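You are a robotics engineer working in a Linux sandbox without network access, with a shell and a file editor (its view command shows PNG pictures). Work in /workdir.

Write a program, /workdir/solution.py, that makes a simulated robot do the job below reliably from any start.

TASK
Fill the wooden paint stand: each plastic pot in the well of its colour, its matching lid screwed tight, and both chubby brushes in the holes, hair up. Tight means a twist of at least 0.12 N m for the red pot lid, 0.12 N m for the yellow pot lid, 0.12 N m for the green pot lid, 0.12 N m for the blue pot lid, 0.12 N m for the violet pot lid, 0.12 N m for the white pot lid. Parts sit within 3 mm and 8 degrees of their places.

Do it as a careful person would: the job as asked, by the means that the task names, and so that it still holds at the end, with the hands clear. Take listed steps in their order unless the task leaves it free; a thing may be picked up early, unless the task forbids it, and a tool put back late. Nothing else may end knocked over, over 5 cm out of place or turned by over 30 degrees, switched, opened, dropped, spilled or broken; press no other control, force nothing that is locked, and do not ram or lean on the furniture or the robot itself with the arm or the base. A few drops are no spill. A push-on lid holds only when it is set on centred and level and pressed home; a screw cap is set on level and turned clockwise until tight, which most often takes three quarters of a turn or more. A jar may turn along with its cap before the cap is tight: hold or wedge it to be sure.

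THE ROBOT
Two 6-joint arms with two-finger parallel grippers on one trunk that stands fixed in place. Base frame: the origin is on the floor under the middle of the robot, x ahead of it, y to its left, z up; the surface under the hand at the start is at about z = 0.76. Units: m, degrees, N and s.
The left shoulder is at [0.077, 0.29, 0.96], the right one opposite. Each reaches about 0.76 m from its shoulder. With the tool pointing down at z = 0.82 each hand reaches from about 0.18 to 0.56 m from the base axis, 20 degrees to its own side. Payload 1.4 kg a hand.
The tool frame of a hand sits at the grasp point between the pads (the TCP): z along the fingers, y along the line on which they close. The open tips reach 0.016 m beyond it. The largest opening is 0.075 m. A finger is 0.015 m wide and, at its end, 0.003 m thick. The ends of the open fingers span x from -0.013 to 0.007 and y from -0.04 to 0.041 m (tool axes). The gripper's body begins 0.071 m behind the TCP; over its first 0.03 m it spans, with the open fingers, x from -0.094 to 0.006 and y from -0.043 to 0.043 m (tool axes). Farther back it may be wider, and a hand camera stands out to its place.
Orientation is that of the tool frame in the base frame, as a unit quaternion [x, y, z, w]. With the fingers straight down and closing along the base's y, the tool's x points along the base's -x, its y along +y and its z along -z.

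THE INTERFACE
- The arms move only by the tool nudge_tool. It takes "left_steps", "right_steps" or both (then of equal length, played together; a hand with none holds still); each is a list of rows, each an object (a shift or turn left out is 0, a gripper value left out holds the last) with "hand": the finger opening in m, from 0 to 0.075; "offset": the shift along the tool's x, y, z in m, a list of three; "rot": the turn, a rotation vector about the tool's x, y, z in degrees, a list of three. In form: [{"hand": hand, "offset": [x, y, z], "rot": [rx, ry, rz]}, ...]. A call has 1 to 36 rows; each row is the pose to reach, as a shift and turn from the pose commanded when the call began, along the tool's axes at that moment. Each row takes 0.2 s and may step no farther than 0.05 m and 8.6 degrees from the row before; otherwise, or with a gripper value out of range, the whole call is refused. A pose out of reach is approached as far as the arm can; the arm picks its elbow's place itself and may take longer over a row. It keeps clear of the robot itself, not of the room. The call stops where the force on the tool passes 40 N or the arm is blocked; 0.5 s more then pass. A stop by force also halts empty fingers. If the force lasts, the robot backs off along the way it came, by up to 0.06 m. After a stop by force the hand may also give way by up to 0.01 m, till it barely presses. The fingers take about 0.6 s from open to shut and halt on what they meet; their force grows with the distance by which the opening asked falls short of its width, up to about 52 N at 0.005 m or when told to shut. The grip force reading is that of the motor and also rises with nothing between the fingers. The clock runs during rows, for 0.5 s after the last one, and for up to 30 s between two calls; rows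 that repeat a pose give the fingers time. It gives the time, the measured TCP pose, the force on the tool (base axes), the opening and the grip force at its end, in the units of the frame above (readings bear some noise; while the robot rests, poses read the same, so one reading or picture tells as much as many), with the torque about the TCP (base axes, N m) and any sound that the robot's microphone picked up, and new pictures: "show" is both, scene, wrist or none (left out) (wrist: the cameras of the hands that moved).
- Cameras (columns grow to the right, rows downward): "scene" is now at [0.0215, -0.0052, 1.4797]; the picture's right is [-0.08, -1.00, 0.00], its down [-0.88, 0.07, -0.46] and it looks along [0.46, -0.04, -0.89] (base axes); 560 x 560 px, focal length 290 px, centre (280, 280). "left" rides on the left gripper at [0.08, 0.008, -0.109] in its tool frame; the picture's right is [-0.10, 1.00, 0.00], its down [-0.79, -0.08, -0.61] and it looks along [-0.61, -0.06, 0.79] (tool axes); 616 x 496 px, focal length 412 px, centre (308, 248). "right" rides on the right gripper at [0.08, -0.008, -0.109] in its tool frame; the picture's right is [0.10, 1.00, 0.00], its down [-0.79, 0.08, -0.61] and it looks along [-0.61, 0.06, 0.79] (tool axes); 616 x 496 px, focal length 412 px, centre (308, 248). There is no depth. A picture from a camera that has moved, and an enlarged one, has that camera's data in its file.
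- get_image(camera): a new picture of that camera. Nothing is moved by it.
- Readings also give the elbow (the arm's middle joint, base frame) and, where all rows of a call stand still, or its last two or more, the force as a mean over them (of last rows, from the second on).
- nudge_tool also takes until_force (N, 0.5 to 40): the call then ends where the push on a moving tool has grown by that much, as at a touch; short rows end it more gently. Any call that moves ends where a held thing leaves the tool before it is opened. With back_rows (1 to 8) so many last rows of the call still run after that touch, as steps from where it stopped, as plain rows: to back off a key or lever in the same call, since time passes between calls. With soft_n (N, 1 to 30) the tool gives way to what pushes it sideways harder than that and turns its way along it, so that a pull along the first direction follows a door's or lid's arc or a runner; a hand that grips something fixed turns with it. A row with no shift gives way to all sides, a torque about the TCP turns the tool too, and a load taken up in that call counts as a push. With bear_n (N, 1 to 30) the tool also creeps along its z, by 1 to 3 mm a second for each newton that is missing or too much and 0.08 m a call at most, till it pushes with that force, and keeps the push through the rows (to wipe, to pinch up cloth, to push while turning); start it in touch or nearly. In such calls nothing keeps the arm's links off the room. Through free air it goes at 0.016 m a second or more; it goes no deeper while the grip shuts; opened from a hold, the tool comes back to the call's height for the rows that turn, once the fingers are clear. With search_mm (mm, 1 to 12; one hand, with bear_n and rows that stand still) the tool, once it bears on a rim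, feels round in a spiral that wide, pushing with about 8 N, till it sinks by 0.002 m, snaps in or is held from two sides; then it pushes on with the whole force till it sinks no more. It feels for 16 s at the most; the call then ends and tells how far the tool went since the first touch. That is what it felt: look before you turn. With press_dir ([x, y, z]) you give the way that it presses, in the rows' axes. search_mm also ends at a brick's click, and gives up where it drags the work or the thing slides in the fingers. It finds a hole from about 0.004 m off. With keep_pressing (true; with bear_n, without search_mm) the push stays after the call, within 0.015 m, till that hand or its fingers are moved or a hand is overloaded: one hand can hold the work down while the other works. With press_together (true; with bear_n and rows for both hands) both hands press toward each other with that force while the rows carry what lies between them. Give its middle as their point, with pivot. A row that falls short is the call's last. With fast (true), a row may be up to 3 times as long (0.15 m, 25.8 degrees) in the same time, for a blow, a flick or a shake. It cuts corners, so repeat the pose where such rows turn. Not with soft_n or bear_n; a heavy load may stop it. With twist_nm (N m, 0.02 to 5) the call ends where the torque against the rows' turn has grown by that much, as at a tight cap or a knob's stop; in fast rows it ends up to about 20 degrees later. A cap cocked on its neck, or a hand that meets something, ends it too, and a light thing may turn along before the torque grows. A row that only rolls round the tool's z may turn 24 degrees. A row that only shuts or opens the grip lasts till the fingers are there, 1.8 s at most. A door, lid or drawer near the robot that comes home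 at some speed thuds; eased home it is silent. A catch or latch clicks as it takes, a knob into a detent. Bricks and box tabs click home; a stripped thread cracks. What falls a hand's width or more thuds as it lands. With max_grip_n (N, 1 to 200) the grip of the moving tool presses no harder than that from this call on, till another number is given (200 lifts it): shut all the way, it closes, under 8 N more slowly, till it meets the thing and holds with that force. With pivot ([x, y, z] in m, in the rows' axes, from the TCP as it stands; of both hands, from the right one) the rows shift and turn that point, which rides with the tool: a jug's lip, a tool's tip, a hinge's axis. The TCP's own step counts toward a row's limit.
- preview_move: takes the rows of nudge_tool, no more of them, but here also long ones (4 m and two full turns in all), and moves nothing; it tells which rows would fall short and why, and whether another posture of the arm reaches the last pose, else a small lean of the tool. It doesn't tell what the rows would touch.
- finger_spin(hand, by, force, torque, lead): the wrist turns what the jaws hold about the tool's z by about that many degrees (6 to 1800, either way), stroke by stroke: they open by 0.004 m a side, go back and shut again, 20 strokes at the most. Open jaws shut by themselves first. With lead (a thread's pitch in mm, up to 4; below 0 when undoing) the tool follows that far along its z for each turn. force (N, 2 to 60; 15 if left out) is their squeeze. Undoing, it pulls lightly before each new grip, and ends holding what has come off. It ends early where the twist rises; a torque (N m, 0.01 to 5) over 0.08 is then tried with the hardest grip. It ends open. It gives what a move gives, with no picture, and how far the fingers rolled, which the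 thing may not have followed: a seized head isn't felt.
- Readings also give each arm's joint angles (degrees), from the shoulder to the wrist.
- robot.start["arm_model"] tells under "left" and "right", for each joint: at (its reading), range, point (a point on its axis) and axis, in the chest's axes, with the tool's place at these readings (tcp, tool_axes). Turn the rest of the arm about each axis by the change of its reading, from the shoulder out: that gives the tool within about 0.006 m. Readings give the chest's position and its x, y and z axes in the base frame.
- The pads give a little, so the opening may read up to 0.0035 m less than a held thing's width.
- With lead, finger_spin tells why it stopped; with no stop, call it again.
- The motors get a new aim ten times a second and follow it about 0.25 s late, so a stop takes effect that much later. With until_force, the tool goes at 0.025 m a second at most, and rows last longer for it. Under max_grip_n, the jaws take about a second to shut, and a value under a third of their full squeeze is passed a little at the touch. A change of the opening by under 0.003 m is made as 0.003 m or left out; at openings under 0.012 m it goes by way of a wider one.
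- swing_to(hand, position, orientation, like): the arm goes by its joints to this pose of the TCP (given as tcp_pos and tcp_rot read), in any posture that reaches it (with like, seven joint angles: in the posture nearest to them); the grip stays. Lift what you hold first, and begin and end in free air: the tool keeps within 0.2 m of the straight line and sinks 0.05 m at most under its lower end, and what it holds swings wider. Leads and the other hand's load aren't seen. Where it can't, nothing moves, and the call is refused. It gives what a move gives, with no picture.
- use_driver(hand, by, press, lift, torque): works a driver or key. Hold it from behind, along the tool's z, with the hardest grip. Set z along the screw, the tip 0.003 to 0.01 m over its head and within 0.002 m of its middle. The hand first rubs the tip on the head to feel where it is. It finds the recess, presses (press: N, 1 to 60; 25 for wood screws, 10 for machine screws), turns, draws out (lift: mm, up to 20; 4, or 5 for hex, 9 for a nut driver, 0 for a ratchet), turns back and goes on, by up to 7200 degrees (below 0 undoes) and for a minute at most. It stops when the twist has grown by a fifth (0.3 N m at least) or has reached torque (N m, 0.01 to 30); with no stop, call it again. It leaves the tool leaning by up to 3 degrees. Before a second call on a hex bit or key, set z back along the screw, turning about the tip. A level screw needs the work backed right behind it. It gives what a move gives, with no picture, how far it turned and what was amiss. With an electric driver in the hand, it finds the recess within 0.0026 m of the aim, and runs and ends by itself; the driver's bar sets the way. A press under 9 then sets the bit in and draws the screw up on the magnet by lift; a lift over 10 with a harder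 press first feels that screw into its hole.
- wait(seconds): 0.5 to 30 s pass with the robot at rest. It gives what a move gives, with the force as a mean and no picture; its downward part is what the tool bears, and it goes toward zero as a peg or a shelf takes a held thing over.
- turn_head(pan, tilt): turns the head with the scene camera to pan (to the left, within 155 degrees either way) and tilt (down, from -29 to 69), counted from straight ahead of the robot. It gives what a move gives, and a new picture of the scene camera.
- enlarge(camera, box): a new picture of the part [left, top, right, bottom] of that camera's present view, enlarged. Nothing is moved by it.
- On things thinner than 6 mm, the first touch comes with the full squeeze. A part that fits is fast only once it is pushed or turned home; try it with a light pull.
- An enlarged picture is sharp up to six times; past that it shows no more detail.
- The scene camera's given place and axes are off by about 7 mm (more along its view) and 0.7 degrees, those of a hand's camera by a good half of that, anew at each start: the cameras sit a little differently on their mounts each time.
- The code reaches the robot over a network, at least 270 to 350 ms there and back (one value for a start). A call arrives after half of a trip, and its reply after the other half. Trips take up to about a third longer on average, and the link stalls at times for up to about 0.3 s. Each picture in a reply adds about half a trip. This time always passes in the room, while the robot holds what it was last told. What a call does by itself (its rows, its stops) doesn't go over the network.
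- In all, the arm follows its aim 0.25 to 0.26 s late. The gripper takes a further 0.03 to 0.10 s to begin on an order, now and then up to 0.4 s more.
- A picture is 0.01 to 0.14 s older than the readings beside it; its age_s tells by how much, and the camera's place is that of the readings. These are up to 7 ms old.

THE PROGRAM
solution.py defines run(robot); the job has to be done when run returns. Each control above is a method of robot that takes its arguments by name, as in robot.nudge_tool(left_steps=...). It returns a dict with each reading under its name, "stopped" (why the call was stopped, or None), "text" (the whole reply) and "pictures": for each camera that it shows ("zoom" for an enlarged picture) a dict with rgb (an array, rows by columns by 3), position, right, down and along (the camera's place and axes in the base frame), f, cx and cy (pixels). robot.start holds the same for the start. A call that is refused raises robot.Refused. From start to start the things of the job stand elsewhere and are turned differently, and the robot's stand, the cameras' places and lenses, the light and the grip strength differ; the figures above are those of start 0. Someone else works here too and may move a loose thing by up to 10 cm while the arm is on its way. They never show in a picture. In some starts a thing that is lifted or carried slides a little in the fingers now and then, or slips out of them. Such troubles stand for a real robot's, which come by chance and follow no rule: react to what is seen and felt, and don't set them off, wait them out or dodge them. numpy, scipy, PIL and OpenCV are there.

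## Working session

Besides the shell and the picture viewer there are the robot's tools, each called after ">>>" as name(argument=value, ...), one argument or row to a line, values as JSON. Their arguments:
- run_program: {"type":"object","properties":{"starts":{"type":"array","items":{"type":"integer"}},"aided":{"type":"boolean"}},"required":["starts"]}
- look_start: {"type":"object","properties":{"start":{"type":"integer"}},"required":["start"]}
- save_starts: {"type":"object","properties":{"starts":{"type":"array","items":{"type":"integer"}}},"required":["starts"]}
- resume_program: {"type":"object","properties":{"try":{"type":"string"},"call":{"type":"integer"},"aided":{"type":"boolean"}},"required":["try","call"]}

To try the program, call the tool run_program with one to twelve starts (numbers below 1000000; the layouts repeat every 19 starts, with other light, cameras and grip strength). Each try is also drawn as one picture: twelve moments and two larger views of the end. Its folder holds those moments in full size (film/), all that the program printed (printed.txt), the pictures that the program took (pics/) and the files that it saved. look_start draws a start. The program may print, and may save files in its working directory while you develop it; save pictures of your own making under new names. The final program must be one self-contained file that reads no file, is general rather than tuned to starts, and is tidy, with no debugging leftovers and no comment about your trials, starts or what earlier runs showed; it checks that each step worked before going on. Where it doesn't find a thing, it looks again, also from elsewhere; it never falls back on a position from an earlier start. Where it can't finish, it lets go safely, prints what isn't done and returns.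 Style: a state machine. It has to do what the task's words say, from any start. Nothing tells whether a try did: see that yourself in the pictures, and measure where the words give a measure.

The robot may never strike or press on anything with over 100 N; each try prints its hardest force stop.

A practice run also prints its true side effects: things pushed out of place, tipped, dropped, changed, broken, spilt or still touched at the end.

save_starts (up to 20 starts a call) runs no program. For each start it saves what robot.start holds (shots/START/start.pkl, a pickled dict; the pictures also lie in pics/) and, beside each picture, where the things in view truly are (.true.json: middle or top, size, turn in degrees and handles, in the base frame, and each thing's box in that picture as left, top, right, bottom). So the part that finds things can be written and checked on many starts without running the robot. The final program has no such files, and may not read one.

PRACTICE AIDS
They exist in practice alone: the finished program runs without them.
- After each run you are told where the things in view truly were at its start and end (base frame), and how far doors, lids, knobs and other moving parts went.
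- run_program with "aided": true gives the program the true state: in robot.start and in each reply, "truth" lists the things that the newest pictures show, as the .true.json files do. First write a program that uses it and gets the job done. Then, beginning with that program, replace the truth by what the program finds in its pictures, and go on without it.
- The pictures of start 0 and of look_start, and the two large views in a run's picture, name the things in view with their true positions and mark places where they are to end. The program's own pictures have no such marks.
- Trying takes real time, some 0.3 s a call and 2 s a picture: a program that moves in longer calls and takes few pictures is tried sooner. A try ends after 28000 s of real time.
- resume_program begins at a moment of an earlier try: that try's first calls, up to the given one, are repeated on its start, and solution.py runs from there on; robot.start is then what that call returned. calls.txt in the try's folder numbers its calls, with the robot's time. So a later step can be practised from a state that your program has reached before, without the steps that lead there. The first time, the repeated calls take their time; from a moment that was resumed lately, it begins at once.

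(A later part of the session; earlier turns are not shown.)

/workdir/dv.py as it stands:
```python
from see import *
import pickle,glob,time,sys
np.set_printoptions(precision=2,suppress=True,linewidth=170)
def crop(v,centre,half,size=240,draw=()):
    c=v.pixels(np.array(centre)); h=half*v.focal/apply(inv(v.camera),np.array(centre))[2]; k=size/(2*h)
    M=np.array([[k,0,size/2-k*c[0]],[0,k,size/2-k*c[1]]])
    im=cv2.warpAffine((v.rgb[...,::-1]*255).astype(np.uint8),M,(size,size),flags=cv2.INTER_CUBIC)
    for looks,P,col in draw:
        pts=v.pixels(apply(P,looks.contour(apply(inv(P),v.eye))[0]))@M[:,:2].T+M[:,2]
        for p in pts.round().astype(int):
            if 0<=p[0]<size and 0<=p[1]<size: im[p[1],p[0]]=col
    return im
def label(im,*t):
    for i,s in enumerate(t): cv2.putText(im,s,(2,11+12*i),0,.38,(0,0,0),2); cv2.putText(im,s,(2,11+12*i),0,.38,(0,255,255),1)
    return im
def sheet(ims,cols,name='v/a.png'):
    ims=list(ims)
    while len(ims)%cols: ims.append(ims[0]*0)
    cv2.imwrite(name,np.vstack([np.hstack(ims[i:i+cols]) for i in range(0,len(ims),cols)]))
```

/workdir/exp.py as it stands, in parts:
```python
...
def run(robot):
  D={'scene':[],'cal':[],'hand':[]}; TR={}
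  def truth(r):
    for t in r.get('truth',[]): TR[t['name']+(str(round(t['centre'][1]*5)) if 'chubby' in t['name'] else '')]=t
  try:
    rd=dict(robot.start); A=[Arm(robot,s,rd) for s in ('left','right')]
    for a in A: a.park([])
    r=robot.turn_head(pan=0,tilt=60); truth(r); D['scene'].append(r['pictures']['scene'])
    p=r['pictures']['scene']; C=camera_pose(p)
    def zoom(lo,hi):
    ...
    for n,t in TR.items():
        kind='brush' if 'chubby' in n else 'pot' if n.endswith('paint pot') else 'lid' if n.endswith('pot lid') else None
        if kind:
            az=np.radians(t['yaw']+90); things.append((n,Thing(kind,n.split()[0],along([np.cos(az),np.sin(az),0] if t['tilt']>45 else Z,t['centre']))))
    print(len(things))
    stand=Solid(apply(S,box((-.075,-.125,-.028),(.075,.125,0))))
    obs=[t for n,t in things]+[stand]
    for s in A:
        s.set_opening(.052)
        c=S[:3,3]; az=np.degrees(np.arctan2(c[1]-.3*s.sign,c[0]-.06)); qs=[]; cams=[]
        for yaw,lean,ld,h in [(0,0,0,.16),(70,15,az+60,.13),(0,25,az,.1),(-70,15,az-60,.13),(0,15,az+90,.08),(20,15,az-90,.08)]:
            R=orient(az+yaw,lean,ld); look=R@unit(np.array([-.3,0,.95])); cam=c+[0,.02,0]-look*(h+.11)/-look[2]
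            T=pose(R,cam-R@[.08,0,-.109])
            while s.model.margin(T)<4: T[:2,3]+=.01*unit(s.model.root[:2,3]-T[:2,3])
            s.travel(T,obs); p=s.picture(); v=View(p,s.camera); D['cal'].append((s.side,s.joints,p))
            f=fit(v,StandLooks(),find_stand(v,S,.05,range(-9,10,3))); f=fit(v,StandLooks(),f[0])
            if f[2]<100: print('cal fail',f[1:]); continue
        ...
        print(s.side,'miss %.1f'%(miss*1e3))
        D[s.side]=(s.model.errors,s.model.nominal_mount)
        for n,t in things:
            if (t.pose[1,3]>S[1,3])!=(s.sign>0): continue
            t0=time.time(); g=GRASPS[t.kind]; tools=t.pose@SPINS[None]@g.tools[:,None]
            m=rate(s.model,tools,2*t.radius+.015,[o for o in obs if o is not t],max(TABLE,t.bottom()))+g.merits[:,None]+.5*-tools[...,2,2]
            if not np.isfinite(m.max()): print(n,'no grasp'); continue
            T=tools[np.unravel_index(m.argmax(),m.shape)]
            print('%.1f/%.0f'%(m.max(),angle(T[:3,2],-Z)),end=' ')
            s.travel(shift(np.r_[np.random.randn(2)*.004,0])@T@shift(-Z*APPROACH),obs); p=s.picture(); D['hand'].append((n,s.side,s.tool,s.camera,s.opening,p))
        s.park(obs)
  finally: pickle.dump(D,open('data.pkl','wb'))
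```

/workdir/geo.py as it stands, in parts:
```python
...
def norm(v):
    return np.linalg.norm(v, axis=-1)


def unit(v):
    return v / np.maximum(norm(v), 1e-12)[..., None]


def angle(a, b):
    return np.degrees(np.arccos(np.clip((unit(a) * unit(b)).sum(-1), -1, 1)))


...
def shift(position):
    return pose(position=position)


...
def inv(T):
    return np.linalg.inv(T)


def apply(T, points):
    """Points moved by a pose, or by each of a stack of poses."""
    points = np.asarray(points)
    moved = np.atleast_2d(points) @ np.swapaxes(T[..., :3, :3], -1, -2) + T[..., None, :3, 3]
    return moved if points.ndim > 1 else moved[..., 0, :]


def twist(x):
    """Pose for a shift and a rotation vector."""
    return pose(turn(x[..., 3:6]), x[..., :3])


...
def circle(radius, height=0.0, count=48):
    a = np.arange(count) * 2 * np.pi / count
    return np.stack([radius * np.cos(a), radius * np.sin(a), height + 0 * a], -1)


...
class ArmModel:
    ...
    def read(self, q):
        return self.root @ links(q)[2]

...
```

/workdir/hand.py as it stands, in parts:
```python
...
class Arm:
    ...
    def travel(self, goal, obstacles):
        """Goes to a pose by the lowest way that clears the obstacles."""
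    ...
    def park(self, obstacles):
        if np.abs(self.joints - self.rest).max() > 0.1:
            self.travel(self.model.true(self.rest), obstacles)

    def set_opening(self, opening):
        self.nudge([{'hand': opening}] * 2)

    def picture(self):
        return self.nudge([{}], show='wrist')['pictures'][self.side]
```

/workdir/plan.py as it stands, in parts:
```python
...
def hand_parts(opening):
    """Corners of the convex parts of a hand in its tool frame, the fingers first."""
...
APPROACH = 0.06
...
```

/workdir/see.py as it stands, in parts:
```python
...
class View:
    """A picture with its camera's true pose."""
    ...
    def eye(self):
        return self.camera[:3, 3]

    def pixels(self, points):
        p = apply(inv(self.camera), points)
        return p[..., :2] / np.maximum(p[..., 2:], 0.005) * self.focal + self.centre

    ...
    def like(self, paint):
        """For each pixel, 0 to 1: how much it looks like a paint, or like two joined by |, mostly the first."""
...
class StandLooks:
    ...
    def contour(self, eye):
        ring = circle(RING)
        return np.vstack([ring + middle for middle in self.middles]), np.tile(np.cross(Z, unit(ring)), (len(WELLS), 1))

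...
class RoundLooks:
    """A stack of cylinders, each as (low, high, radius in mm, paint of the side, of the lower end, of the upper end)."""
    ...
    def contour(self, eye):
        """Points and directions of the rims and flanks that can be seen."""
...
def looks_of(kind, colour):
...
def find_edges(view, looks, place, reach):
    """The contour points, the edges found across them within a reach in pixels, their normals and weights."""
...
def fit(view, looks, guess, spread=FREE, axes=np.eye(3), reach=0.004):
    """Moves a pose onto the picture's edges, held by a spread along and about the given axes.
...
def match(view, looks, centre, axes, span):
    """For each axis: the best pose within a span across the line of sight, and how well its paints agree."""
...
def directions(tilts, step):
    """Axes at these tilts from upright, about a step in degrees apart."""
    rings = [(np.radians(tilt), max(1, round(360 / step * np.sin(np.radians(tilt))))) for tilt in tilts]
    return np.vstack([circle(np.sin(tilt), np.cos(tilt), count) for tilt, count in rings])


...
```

View /workdir/v/a.png

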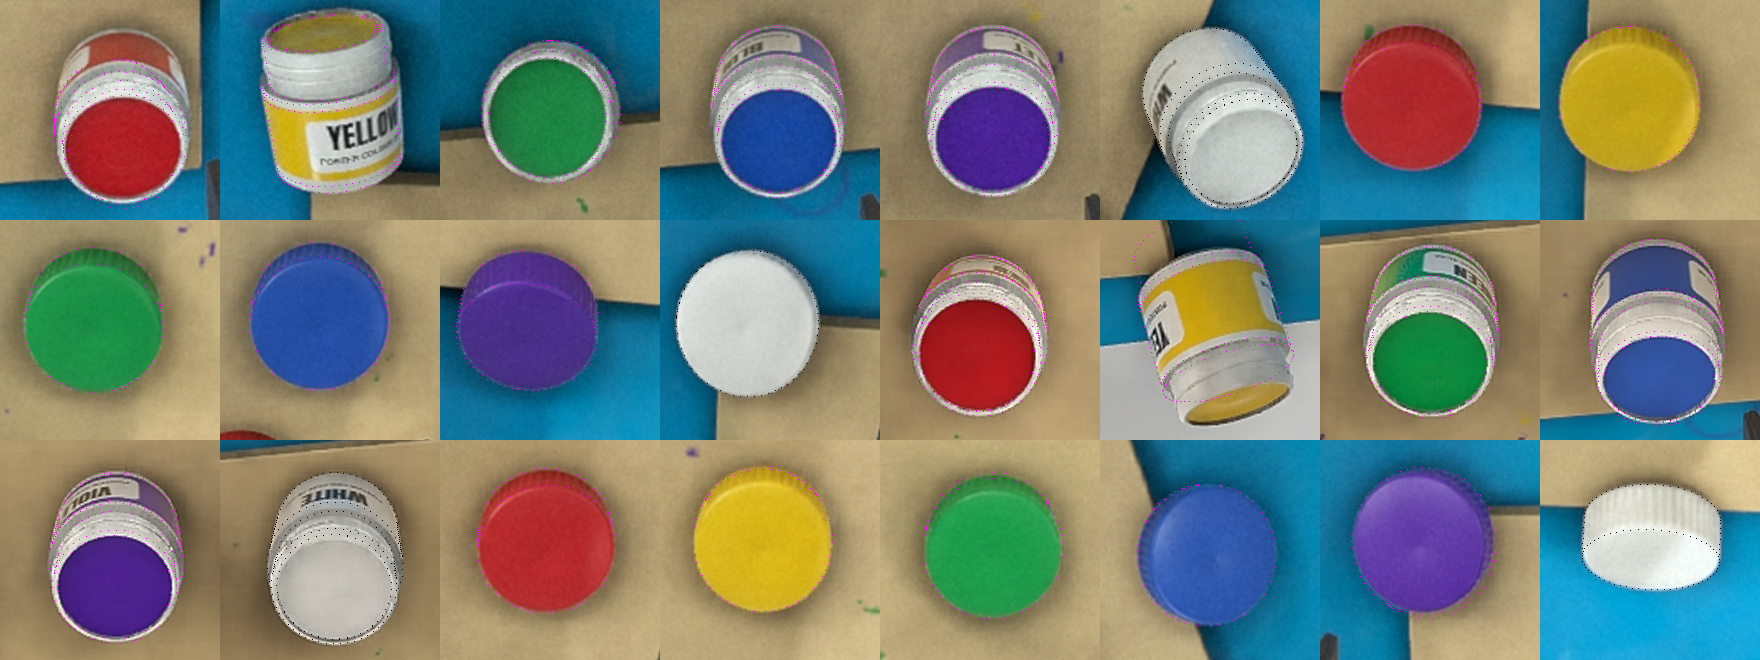

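```bash
cd /workdir && python - <<'E'
s=open('exp.py').read()
a=s.index("            s.travel(shift(np.r_[np.random"); b=s.index("        s.park(obs)")
s=s[:a]+"""            B=shift(np.r_[np.random.randn(2)*.004,0])@T@shift(-Z*APPROACH)
            for k,V in enumerate((B@shift([.07,0,-.005]) if t.kind!='brush' else shift([-.03,0,.03])@B,B)):
                s.travel(V,obs); p=s.picture(); D['hand' if k else 'side'].append((n,s.side,s.tool,s.camera,s.opening,p))
"""+s[b:]
s=s.replace("'hand':[]}","'hand':[],'side':[]}").replace("set_opening(.052)","set_opening(.075)").replace("print('%.1f/%.0f'%(m.max(),angle(T[:3,2],-Z)),end=' ')","pass")
open('exp.py','w').write(s)
E
./build.sh geo.py plan.py hand.py see.py exp.py
cat > t8.py <<'E'
from dv import *
ims=[]
for f,names,ax in (('016_start0','yellow paint pot',None),('016_start6','yellow paint pot',None),('016_start0','red paint pot',Z)):
  D=pickle.load(open(f'runs/{f}/data.pkl','rb'))
  for n,side,tool,cam,op,p in D['hand']:
    if n!=names: continue
    c=np.array(D['truth'][n]['centre']); v=View(p,cam); col=n.split()[0]; L=looks_of('pot',col)
    axes=directions([20] if D['truth'][n]['tilt']==18 else [D['truth'][n]['tilt']],8); P,m=match(v,L,c,axes,.01); P=P[m.argmax()]
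    P,q,k=fit(v,L,P); P,q,k=fit(v,L,P); print(m.max(),q,(P[:3,3]-c)*1e3,angle(P[:3,2],Z))
    ims.append(crop(v,c,.03,560,[(L,P,(255,0,255))]))
    v.rgb=np.dstack([v.like(col),v.like('white'),v.like('wood')]); ims.append(crop(v,c,.03,560))
sheet(ims[::2]+ims[1::2],3)
E
python t8.py
```

```text
0.6560531258583069 0.37526671158224967 [ -1.01  -2.63 -13.13] 90.63724192639387
0.4551355242729187 0.48353124605999614 [16.5   1.17 -6.32] 18.922143811581478
0.7728250622749329 0.5732974430323963 [ 3.44  3.32 -1.26] 3.342181694872153
```

View /workdir/v/a.png

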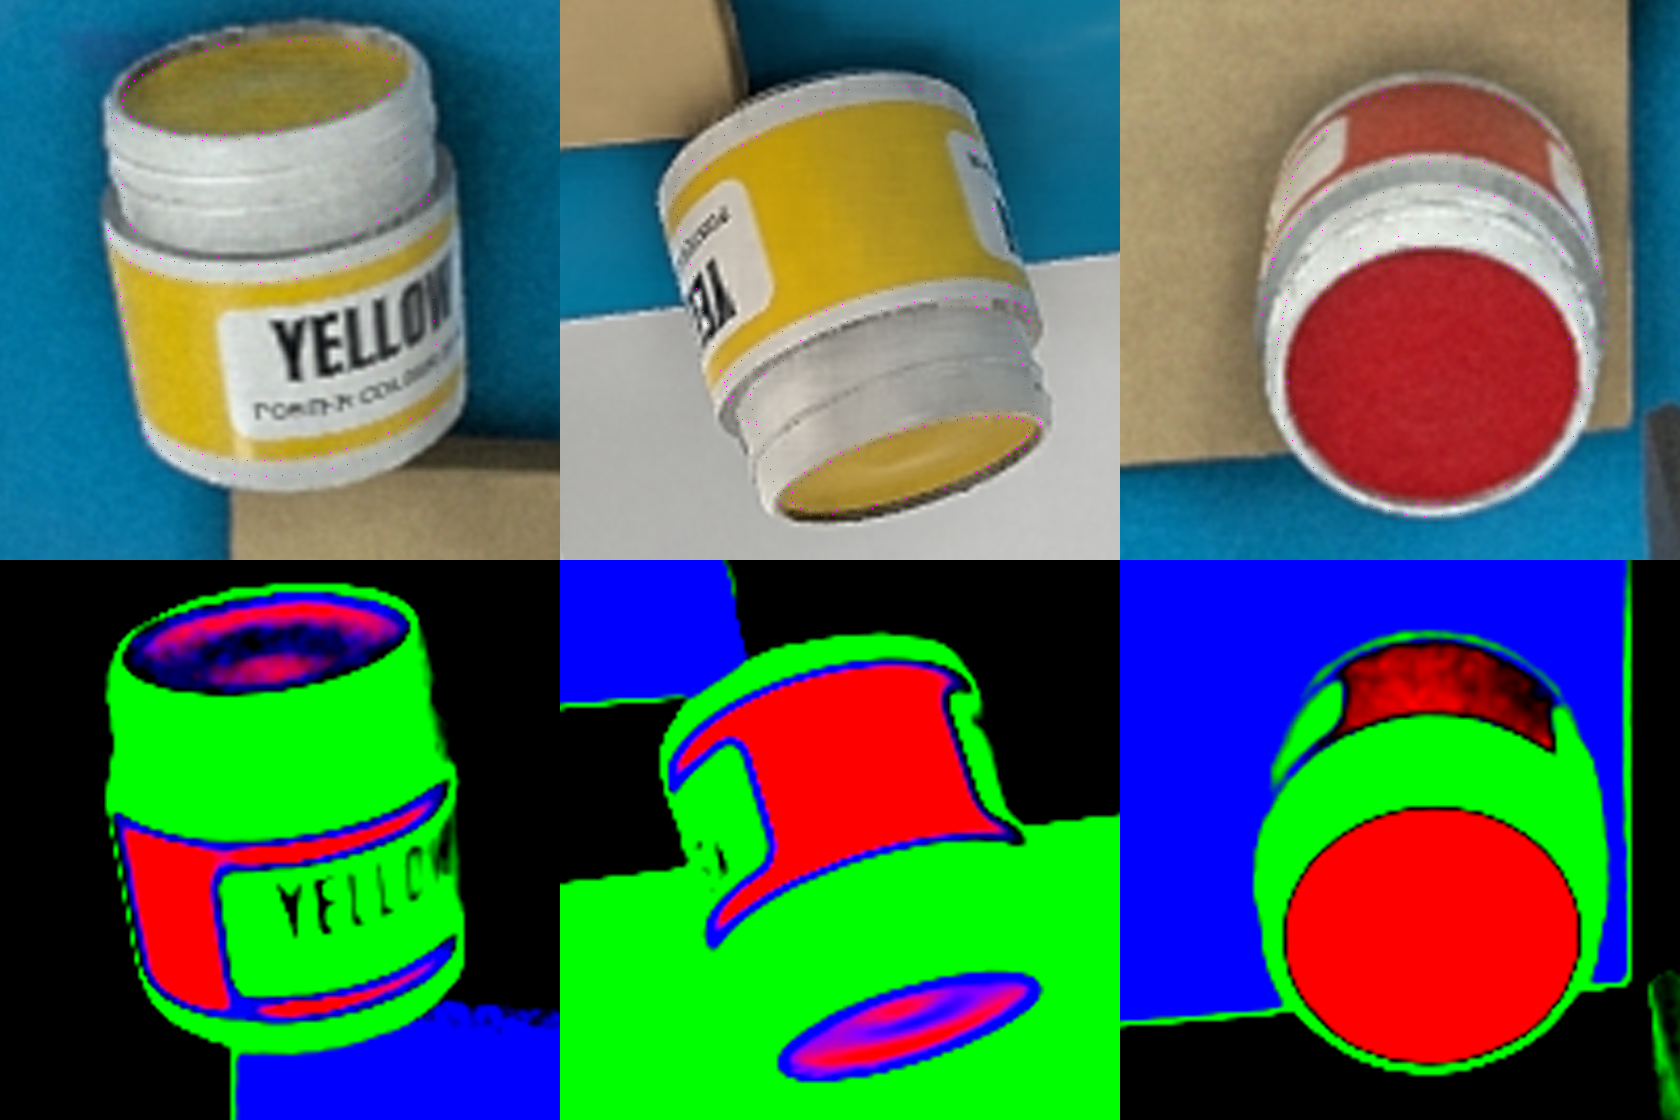

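>>> run_program(
  starts=[4,10,15,16,5],
  aided=true,
)

```text
start 4: the program ran to its end; ended at 237 s after 97 calls; force stops 0; side effects: none; picture: runs/017_start4/film.png
truly, at the start (base frame, m): red paint pot middle [0.355, 0.428, 0.778], turned 88.0 degrees; yellow paint pot middle [0.447, 0.48, 0.787], turned -113.0 degrees; green paint pot middle [0.488, 0.306, 0.787], turned 171.0 degrees; blue paint pot middle [0.554, 0.311, 0.787], turned -4.0 degrees; violet paint pot middle [0.509, 0.484, 0.787], turned 169.0 degrees; white paint pot middle [0.393, 0.332, 0.787], turned -170.0 degrees; chubby paintbrush middle [0.462, 0.261, 0.784], turned -97.0 degrees; chubby paintbrush middle [0.485, -0.138, 0.784], turned -93.0 degrees; red pot lid middle [0.394, -0.219, 0.774], turned -176.0 degrees; yellow pot lid middle [0.572, -0.391, 0.77], turned 62.0 degrees; green pot lid middle [0.385, -0.386, 0.771], turned 81.0 degrees; blue pot lid middle [0.46, -0.324, 0.774], turned -169.0 degrees; violet pot lid middle [0.476, -0.182, 0.774], turned -93.0 degrees; white pot lid middle [0.579, -0.269, 0.771], turned 169.0 degrees; paint pot board middle [0.476, 0.374, 0.771], turned -97.0 degrees; paint stand middle [0.515, 0.05, 0.774], turned -90.0 degrees
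truly, at the end (base frame, m): red paint pot middle [0.355, 0.428, 0.778], turned 88.0 degrees; yellow paint pot middle [0.447, 0.48, 0.787], turned -113.0 degrees; green paint pot middle [0.488, 0.306, 0.787], turned 171.0 degrees; blue paint pot middle [0.554, 0.311, 0.787], turned -4.0 degrees; violet paint pot middle [0.509, 0.484, 0.787], turned 169.0 degrees; white paint pot middle [0.393, 0.332, 0.787], turned -170.0 degrees; chubby paintbrush middle [0.462, 0.261, 0.784], turned -97.0 degrees; chubby paintbrush middle [0.485, -0.138, 0.784], turned -93.0 degrees; red pot lid middle [0.394, -0.219, 0.774], turned -176.0 degrees; yellow pot lid middle [0.572, -0.391, 0.77], turned 62.0 degrees; green pot lid middle [0.385, -0.386, 0.771], turned 81.0 degrees; blue pot lid middle [0.46, -0.324, 0.774], turned -169.0 degrees; violet pot lid middle [0.476, -0.182, 0.774], turned -93.0 degrees; white pot lid middle [0.579, -0.269, 0.771], turned 169.0 degrees; paint pot board middle [0.476, 0.374, 0.771], turned -97.0 degrees
truly, parts that move: pen drawer slides from 0 (shut) to 320 (open) mm: 0 at the start, 0 to 0 on the way, 0 at the end; spare paint drawer slides from 0 (shut) to 320 (open) mm: 0 at the start, 0 to 0 on the way, 0 at the end
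[509.  39.] 0.515 0.05
14
left miss 1.0
right miss 1.2

start 10: the program ran to its end; ended at 238 s after 95 calls; force stops 0; side effects: none; picture: runs/017_start10/film.png
truly, at the start (base frame, m): red paint pot middle [0.553, 0.326, 0.778], turned -86.0 degrees; yellow paint pot middle [0.348, 0.341, 0.787], turned -112.0 degrees; green paint pot middle [0.393, 0.421, 0.787], turned 129.0 degrees; blue paint pot middle [0.465, 0.332, 0.787], turned -55.0 degrees; violet paint pot middle [0.492, 0.266, 0.787], turned -6.0 degrees; white paint pot middle [0.455, 0.447, 0.783], turned -110.0 degrees; chubby paintbrush middle [0.428, 0.18, 0.784], turned -91.0 degrees; chubby paintbrush middle [0.43, -0.183, 0.784], turned -82.0 degrees; red pot lid middle [0.349, -0.239, 0.774], turned 65.0 degrees; yellow pot lid middle [0.528, -0.393, 0.774], turned 40.0 degrees; green pot lid middle [0.49, -0.315, 0.774], turned -82.0 degrees; blue pot lid middle [0.374, -0.327, 0.774], turned -91.0 degrees; violet pot lid middle [0.496, -0.259, 0.774], turned -162.0 degrees; white pot lid middle [0.364, -0.395, 0.773], turned 48.0 degrees; paint stand middle [0.465, 0.0, 0.774], turned -90.0 degrees; lid board middle [0.445, -0.293, 0.771], turned -82.0 degrees
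truly, at the end (base frame, m): red paint pot middle [0.553, 0.326, 0.778], turned -86.0 degrees; yellow paint pot middle [0.348, 0.341, 0.787], turned -112.0 degrees; green paint pot middle [0.393, 0.421, 0.787], turned 129.0 degrees; blue paint pot middle [0.465, 0.332, 0.787], turned -55.0 degrees; violet paint pot middle [0.492, 0.266, 0.787], turned -6.0 degrees; white paint pot middle [0.455, 0.447, 0.783], turned -110.0 degrees; chubby paintbrush middle [0.428, 0.18, 0.784], turned -91.0 degrees; chubby paintbrush middle [0.43, -0.183, 0.784], turned -82.0 degrees; red pot lid middle [0.349, -0.239, 0.774], turned 65.0 degrees; yellow pot lid middle [0.528, -0.393, 0.774], turned 40.0 degrees; green pot lid middle [0.49, -0.315, 0.774], turned -82.0 degrees; blue pot lid middle [0.374, -0.327, 0.774], turned -91.0 degrees; violet pot lid middle [0.496, -0.259, 0.774], turned -162.0 degrees; white pot lid middle [0.364, -0.395, 0.773], turned 48.0 degrees
truly, parts that move: pen drawer slides from 0 (shut) to 320 (open) mm: 0 at the start, 0 to 0 on the way, 0 at the end; spare paint drawer slides from 0 (shut) to 320 (open) mm: 0 at the start, 0 to 0 on the way, 0 at the end
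[458.  -3.] 0.46499999999999997 0.0
14
left miss 0.9
right miss 0.6

start 15: the program ran to its end; ended at 236 s after 97 calls; force stops 0; side effects: none; picture: runs/017_start15/film.png
truly, at the start (base frame, m): red paint pot middle [0.506, 0.349, 0.778], turned -94.0 degrees; yellow paint pot middle [0.309, 0.389, 0.787], turned -21.0 degrees; green paint pot middle [0.3, 0.192, 0.787], turned 53.0 degrees; blue paint pot middle [0.318, 0.266, 0.787], turned -29.0 degrees; violet paint pot middle [0.393, 0.286, 0.787], turned 160.0 degrees; white paint pot middle [0.41, 0.402, 0.784], turned -133.0 degrees; chubby paintbrush middle [0.385, 0.137, 0.784], turned -90.0 degrees; chubby paintbrush middle [0.39, -0.229, 0.784], turned -87.0 degrees; red pot lid middle [0.358, -0.314, 0.774], turned 9.0 degrees; yellow pot lid middle [0.472, -0.444, 0.774], turned 174.0 degrees; green pot lid middle [0.471, -0.379, 0.774], turned 106.0 degrees; blue pot lid middle [0.315, -0.384, 0.774], turned 156.0 degrees; violet pot lid middle [0.297, -0.284, 0.772], turned 109.0 degrees; white pot lid middle [0.363, -0.466, 0.774], turned 86.0 degrees; paint stand middle [0.415, -0.05, 0.774], turned -90.0 degrees; paint pot board middle [0.385, 0.25, 0.771], turned -90.0 degrees
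truly, at the end (base frame, m): red paint pot middle [0.506, 0.349, 0.778], turned -94.0 degrees; yellow paint pot middle [0.309, 0.389, 0.787], turned -21.0 degrees; green paint pot middle [0.3, 0.192, 0.787], turned 53.0 degrees; blue paint pot middle [0.318, 0.266, 0.787], turned -29.0 degrees; violet paint pot middle [0.393, 0.286, 0.787], turned 160.0 degrees; white paint pot middle [0.41, 0.402, 0.784], turned -133.0 degrees; chubby paintbrush middle [0.385, 0.137, 0.784], turned -90.0 degrees; chubby paintbrush middle [0.39, -0.229, 0.784], turned -87.0 degrees; red pot lid middle [0.358, -0.314, 0.774], turned 9.0 degrees; yellow pot lid middle [0.472, -0.444, 0.774], turned 174.0 degrees; green pot lid middle [0.471, -0.379, 0.774], turned 106.0 degrees; blue pot lid middle [0.315, -0.384, 0.774], turned 156.0 degrees; violet pot lid middle [0.297, -0.284, 0.772], turned 109.0 degrees; white pot lid middle [0.363, -0.466, 0.774], turned 86.0 degrees; lid board middle [0.395, -0.34, 0.771], turned -87.0 degrees
truly, parts that move: spare paint drawer slides from 0 (shut) to 320 (open) mm: 0 at the start, 0 to 0 on the way, 0 at the end; pen drawer slides from 0 (shut) to 320 (open) mm: 0 at the start, 0 to 0 on the way, 0 at the end
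[413. -48.] 0.415 -0.05
14
left miss 1.0
right miss 0.5

start 16: the program ran to its end; ended at 254 s after 98 calls; force stops 0; side effects: none; picture: runs/017_start16/film.png
truly, at the start (base frame, m): red paint pot middle [0.359, 0.461, 0.783], turned -101.0 degrees; yellow paint pot middle [0.409, 0.54, 0.783], turned -72.0 degrees; green paint pot middle [0.502, 0.398, 0.787], turned -147.0 degrees; blue paint pot middle [0.533, 0.338, 0.787], turned -166.0 degrees; violet paint pot middle [0.342, 0.384, 0.778], turned -96.0 degrees; white paint pot middle [0.474, 0.524, 0.787], turned -175.0 degrees; chubby paintbrush middle [0.462, 0.273, 0.784], turned -90.0 degrees; chubby paintbrush middle [0.44, -0.128, 0.784], turned -90.0 degrees; red pot lid middle [0.387, -0.184, 0.774], turned -128.0 degrees; yellow pot lid middle [0.532, -0.33, 0.773], turned 49.0 degrees; green pot lid middle [0.386, -0.248, 0.774], turned -95.0 degrees; blue pot lid middle [0.339, -0.343, 0.771], turned -56.0 degrees; violet pot lid middle [0.493, -0.259, 0.774], turned -141.0 degrees; white pot lid middle [0.359, -0.086, 0.771], turned 92.0 degrees; lid board middle [0.44, -0.239, 0.771], turned -90.0 degrees; paint pot board middle [0.463, 0.386, 0.771], turned -90.0 degrees
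truly, at the end (base frame, m): red paint pot middle [0.359, 0.461, 0.783], turned -101.0 degrees; yellow paint pot middle [0.409, 0.54, 0.783], turned -72.0 degrees; green paint pot middle [0.502, 0.398, 0.787], turned -147.0 degrees; blue paint pot middle [0.533, 0.338, 0.787], turned -166.0 degrees; violet paint pot middle [0.342, 0.384, 0.778], turned -96.0 degrees; white paint pot middle [0.474, 0.524, 0.787], turned -175.0 degrees; chubby paintbrush middle [0.462, 0.273, 0.784], turned -90.0 degrees; chubby paintbrush middle [0.44, -0.128, 0.784], turned -90.0 degrees; red pot lid middle [0.387, -0.184, 0.774], turned -128.0 degrees; yellow pot lid middle [0.532, -0.33, 0.773], turned 49.0 degrees; green pot lid middle [0.386, -0.248, 0.774], turned -95.0 degrees; blue pot lid middle [0.339, -0.343, 0.771], turned -56.0 degrees; violet pot lid middle [0.493, -0.259, 0.774], turned -141.0 degrees; white pot lid middle [0.359, -0.086, 0.771], turned 92.0 degrees; paint pot board middle [0.463, 0.386, 0.771], turned -90.0 degrees
truly, parts that move: pen drawer slides from 0 (shut) to 320 (open) mm: 0 at the start, 0 to 0 on the way, 0 at the end; spare paint drawer slides from 0 (shut) to 320 (open) mm: 0 at the start, 0 to 0 on the way, 0 at the end
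[476. 102.] 0.46499999999999997 0.1
14
left miss 0.8
right miss 0.7

start 5: the program ran to its end; ended at 233 s after 98 calls; force stops 0; side effects: none; picture: runs/017_start5/film.png
truly, at the start (base frame, m): red paint pot middle [0.235, 0.271, 0.783], turned 1.0 degrees; yellow paint pot middle [0.241, 0.205, 0.783], turned -2.0 degrees; green paint pot middle [0.383, 0.16, 0.787], turned 30.0 degrees; blue paint pot middle [0.259, 0.337, 0.787], turned 16.0 degrees; violet paint pot middle [0.322, 0.28, 0.787], turned -18.0 degrees; white paint pot middle [0.441, 0.341, 0.783], turned -172.0 degrees; chubby paintbrush middle [0.35, 0.105, 0.784], turned -87.0 degrees; chubby paintbrush middle [0.298, -0.289, 0.784], turned -84.0 degrees; red pot lid middle [0.235, -0.38, 0.774], turned -11.0 degrees; yellow pot lid middle [0.34, -0.527, 0.774], turned 129.0 degrees; green pot lid middle [0.375, -0.409, 0.774], turned 1.0 degrees; blue pot lid middle [0.271, -0.431, 0.774], turned -84.0 degrees; violet pot lid middle [0.299, -0.349, 0.774], turned -75.0 degrees; white pot lid middle [0.235, -0.491, 0.774], turned -89.0 degrees; paint stand middle [0.365, -0.1, 0.774], turned -90.0 degrees; paint pot board middle [0.344, 0.218, 0.771], turned -87.0 degrees
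truly, at the end (base frame, m): red paint pot middle [0.235, 0.271, 0.783], turned 1.0 degrees; yellow paint pot middle [0.241, 0.205, 0.783], turned -2.0 degrees; green paint pot middle [0.383, 0.16, 0.787], turned 30.0 degrees; blue paint pot middle [0.259, 0.337, 0.787], turned 16.0 degrees; violet paint pot middle [0.322, 0.28, 0.787], turned -18.0 degrees; white paint pot middle [0.441, 0.341, 0.783], turned -172.0 degrees; chubby paintbrush middle [0.35, 0.105, 0.784], turned -87.0 degrees; chubby paintbrush middle [0.298, -0.289, 0.784], turned -84.0 degrees; red pot lid middle [0.235, -0.38, 0.774], turned -11.0 degrees; yellow pot lid middle [0.34, -0.527, 0.774], turned 129.0 degrees; green pot lid middle [0.375, -0.409, 0.774], turned 1.0 degrees; blue pot lid middle [0.271, -0.431, 0.774], turned -84.0 degrees; violet pot lid middle [0.299, -0.349, 0.774], turned -75.0 degrees; white pot lid middle [0.235, -0.491, 0.774], turned -89.0 degrees; lid board middle [0.31, -0.399, 0.771], turned -84.0 degrees; postcard-size canvas board middle [0.515, 0.525, 0.762], turned -95.0 degrees
truly, parts that move: spare paint drawer slides from 0 (shut) to 320 (open) mm: 0 at the start, 0 to 0 on the way, 0 at the end
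[353. -93.] 0.365 -0.1
14
left miss 0.5
right miss 0.4
```

```bash
cd /workdir && cat > t9.py <<'E'
from dv import *
def mk(d,c):
    b,l0,l1,sh,rn,top,rp,zp=d; w=['white']*3
    return RoundLooks([(b,l0,18,*w),(l0,l1,18,f'{c}|white','white','white'),(l1,sh,18,*w),(sh,top,rn,*w),(top-.05,top+.05,rp,c,c,c)])
d=np.array([-18.5,-15.5,3,5.3,15.7,17,14.3,0])
V=[]
for f in glob.glob('runs/017*'):
  D=pickle.load(open(f'{f}/data.pkl','rb'))
  for n,side,tool,cam,op,p in D['side']+D['hand']:
    if not n.endswith('paint pot') or 'white' in n: continue
    t=D['truth'][n]; c=np.array(t['centre']); v=View(p,cam,[apply(tool,q) for q in hand_parts(op)[:5]]); col=n.split()[0]; L=mk(d,col)
    P,m=match(v,L,c,directions([t['tilt']],8),.012); P=P[m.argmax()]
    th=angle(P[:3,2],v.eye-c)
    if th<35: continue
    P,q,k=fit(v,L,P); P,q,k=fit(v,L,P)
    if q>.5: V.append([v,col,P,c,t['tilt']])
print(len(V)); V=V[::1+len(V)//24]
def ev(d,upd=False):
    s=0
    for e in V:
        P,q,k=fit(e[0],mk(d,e[1]),e[2],reach=.001); s+=q
        if upd: e[2]=P
    return s/len(V)
best=ev(d,True)
for step in (.6,.3,.15):
    for i in range(7):
        for sg in (1,-1):
            while True:
                e=d.copy(); e[i]+=sg*step; s=ev(e)
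                if s>best+.001: d=e; best=ev(d,True)
                else: break
    print(step,d,best)
E=np.array([np.r_[(e[2][:3,3]-e[3])*1e3,angle(e[2][:3,2],Z)-e[4]] for e in V]); print(E.mean(0),E.std(0))
E
time python t9.py
```

```text
20
0.6 [-17.9 -15.5   3.    5.3  15.1  16.4  14.3   0. ] 0.7410870054573558
0.3 [-17.9 -15.5   3.    5.3  15.1  16.4  14.3   0. ] 0.7410870054573558
0.15 [-17.9 -15.5   3.    5.3  15.1  16.4  14.3   0. ] 0.7410870054573558
[-1.34  2.3   6.09  1.51] [2.98 1.51 3.9  1.4 ]
real	0m25.230s
user	0m25.871s
sys	0m0.553s
```

```bash
cd /workdir && cat > t10.py <<'E'
from dv import *
exec(open('t9.py').read().split('V=[]')[0].split('\n',1)[1])
d=np.array([-17.9,-15.5,3,5.3,15.1,16.4,14.3,0]); ims=[]
for f in sorted(glob.glob('runs/017*')):
  D=pickle.load(open(f'{f}/data.pkl','rb'))
  for k,(n,side,tool,cam,op,p) in enumerate(D['side']+D['hand']):
    t=D['truth'][n]
    if not n.endswith('paint pot') or t['tilt']<80 or len(ims)>5: continue
    c=np.array(t['centre']); v=View(p,cam,[apply(tool,q) for q in hand_parts(op)[:5]]); col=n.split()[0]; L=mk(d,col)
    P,m=match(v,L,c,directions([t['tilt']],8),.012); P=P[m.argmax()]
    P,q,k=fit(v,L,P); P,q,k=fit(v,L,P); print(q,(P[:3,3]-c)*1e3,angle(P[:3,2],Z))
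    im=crop(v,c,.028,440)
    pts=v.pixels(apply(P,L.contour(apply(inv(P),v.eye))[0])); h=.028*v.focal/apply(inv(v.camera),c)[2]
    for u in (pts-v.pixels(c))*220/h+220: cv2.circle(im,tuple(u.round().astype(int).tolist()),1,(0,255,0),-1)
    ims.append(im)
sheet(ims,3)
E
python t10.py
```

```text
0.35925501081008915 [ 19.37   3.35 -17.1 ] 97.70940454553563
0.7043338555483102 [-4.14  2.58 12.7 ] 92.24194355511493
0.6763533709011431 [-7.62  3.67 14.68] 91.82524379942527
0.7279780121611924 [-3.4   2.37 14.5 ] 93.04714248645939
0.8456526292606055 [-0.65  3.83 -0.53] 93.80547531093222
0.6278432158168158 [7.19 1.65 7.16] 87.21020200561999
```

View /workdir/v/a.png

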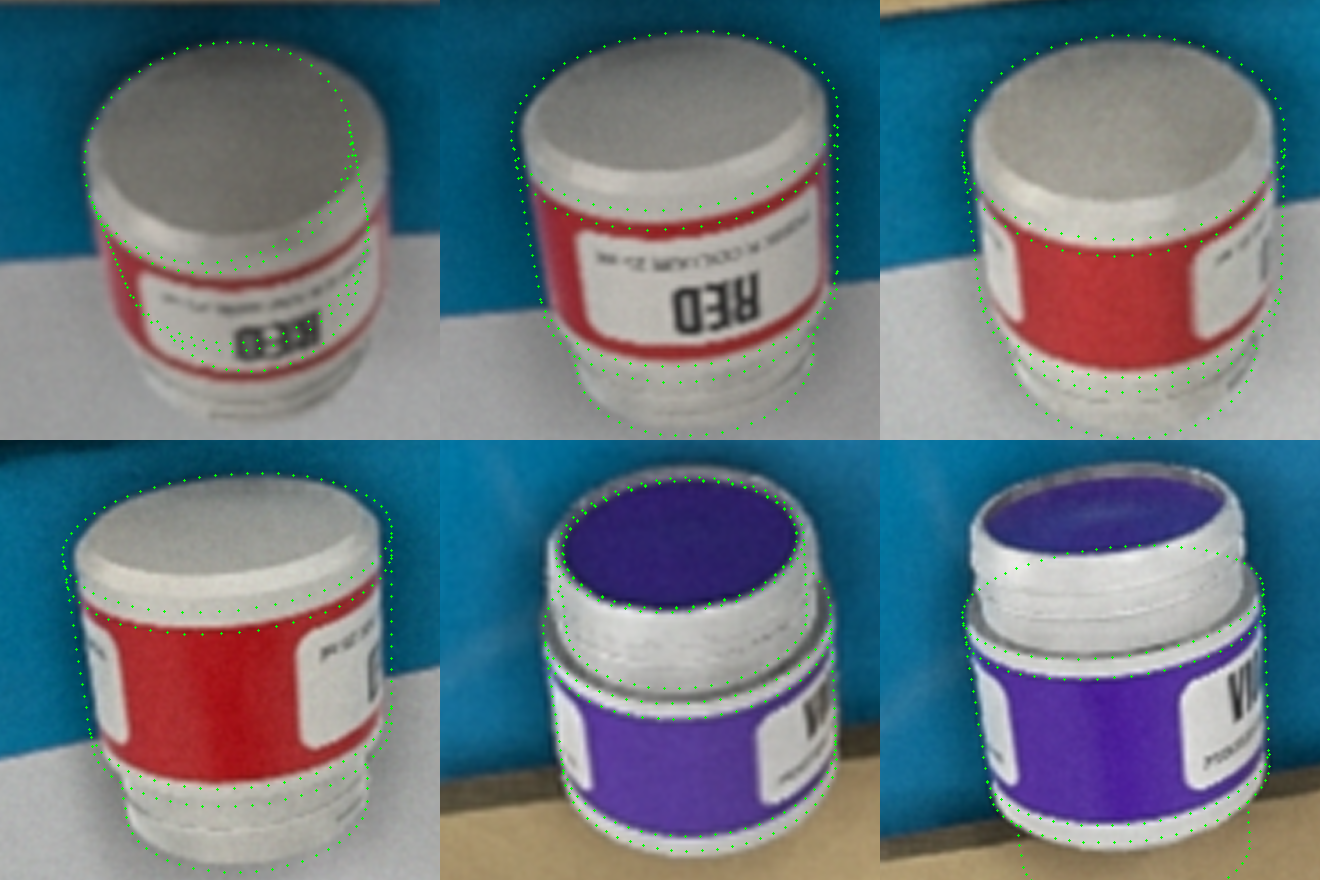

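```bash
cd /workdir && cat > t9.py <<'E'
from dv import *
def mk(Zs,Rs,c):
    b,ch,l0,l1,sh,th,top=Zs; rc,r,rn,rt,rp=Rs; w=['white']*3
    return RoundLooks([(b,ch,rc,*w),(ch,l0,r,*w),(l0,l1,r,f'{c}|white','white','white'),(l1,sh,r,*w),(sh,th,rn,*w),(th,top,rt,*w),(top-.01,top+.01,rp,c,c,c)])
Zs=np.array([-19,-17.2,-14.5,4.3,6.5,12,18.]); Rs=np.array([16.3,18,15.6,16.1,14.4])
V=[]
for f in sorted(glob.glob('runs/017*')):
  D=pickle.load(open(f'{f}/data.pkl','rb'))
  for n,side,tool,cam,op,p in D['side']+D['hand']:
    if not n.endswith('paint pot'): continue
    t=D['truth'][n]; c=np.array(t['centre']); v=View(p,cam,[apply(tool,q) for q in hand_parts(op)[:5]]); col=n.split()[0]; L=mk(Zs,Rs,col)
    if col=='white': continue
    P,m=match(v,L,c,directions([t['tilt']],8),.012); P=P[m.argmax()]
    P,q,k=fit(v,L,P,np.r_[.01,.01,.003,.1,.1,.1]); 
    if q>.5 and norm(P[:3,3]-c)<.012 and not(t['tilt']>80 and '16' in f[-2:]): V.append([v,col,P,c,t['tilt'],f[-2:]])
print(len(V))
for it in range(5):
    H=np.zeros((12,12)); g=np.zeros(12); qs=[]
    for e in V:
        v,col,P=e[:3]; L=mk(Zs,Rs,col); P,q,k=fit(v,L,P,reach=.001); e[2]=P; qs.append(q)
        pts,ed,nr,me=find_edges(v,L,P,3)
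        r=norm(pts[:,:2])*1e3; z=pts[:,2]*1e3
        f=lambda P,pts:((v.pixels(apply(P,pts))-ed)*nr).sum(1)
        r0=f(P,pts); J=np.array([(f(P@twist(np.eye(6)[i]*1e-6),pts)-r0)*1e6 for i in range(5)]).T
        dz=(f(P,pts+1e-6*Z)-r0)*1e3; dr=(f(P,pts+1e-6*unit(pts*[1,1,0]))-r0)*1e3
        K=np.c_[(np.abs(z[:,None]-Zs)<.02)*dz[:,None],(np.abs(r[:,None]-Rs)<.01)*dr[:,None]]
        w=me/(1+(r0/1.)**2); A=np.linalg.inv(J.T*w@J+np.eye(5)); B=K.T*w@J
        H+=K.T*w@K-B@A@B.T; g+=K.T@(w*r0)-B@A@(J.T@(w*r0))
    pri=np.ones(12)*5; pri[0]=pri[8]=1e7
    d=-np.linalg.solve(H+np.diag(pri),g)*1.5; Zs=Zs+d[:7]; Rs=Rs+d[7:]; print(np.mean(qs).round(3),Zs,Rs)
E=np.array([np.r_[(e[2][:3,3]-e[3])*1e3,angle(e[2][:3,2],Z)-e[4]] for e in V]); print(E.mean(0),E.std(0))
for s in set(e[5] for e in V): print(s,E[[e[5]==s for e in V]].mean(0),E[[e[5]==s for e in V]].std(0))
E
time python t9.py
```

```text
48
0.695 [-19.   -17.2  -13.79   4.6    6.18  11.6   17.78] [16.48 18.   15.81 15.91 14.44]
0.68 [-19.   -17.23 -13.8    4.67   5.64  11.27  17.65] [16.39 18.   16.11 15.82 14.34]
0.713 [-19.   -17.28 -13.84   4.67   5.06  11.18  17.62] [16.38 18.   16.57 15.79 14.31]
0.703 [-19.   -17.3  -13.91   4.63   4.64  11.73  17.65] [16.43 18.   16.72 15.82 14.35]
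0.713 [-19.   -17.4  -13.95   4.53   4.55  12.21  17.62] [16.54 18.   16.74 15.84 14.33]
[0.15 2.18 3.28 1.28] [3.34 1.66 5.74 2.36]
10 [1.5  2.22 1.36 1.11] [1.67 1.25 2.21 0.74]
16 [1.47 2.82 1.32 1.83] [5.1  1.58 5.25 3.13]
t5 [-2.35  0.51  8.5   0.28] [1.59 1.09 7.63 1.15]
t4 [-0.41  2.86  3.05  1.47] [0.77 1.81 1.83 1.17]
15 [0.81 2.63 1.76 1.82] [4.07 1.17 5.77 3.75]
real	0m12.396s
user	0m12.878s
sys	0m1.159s
```

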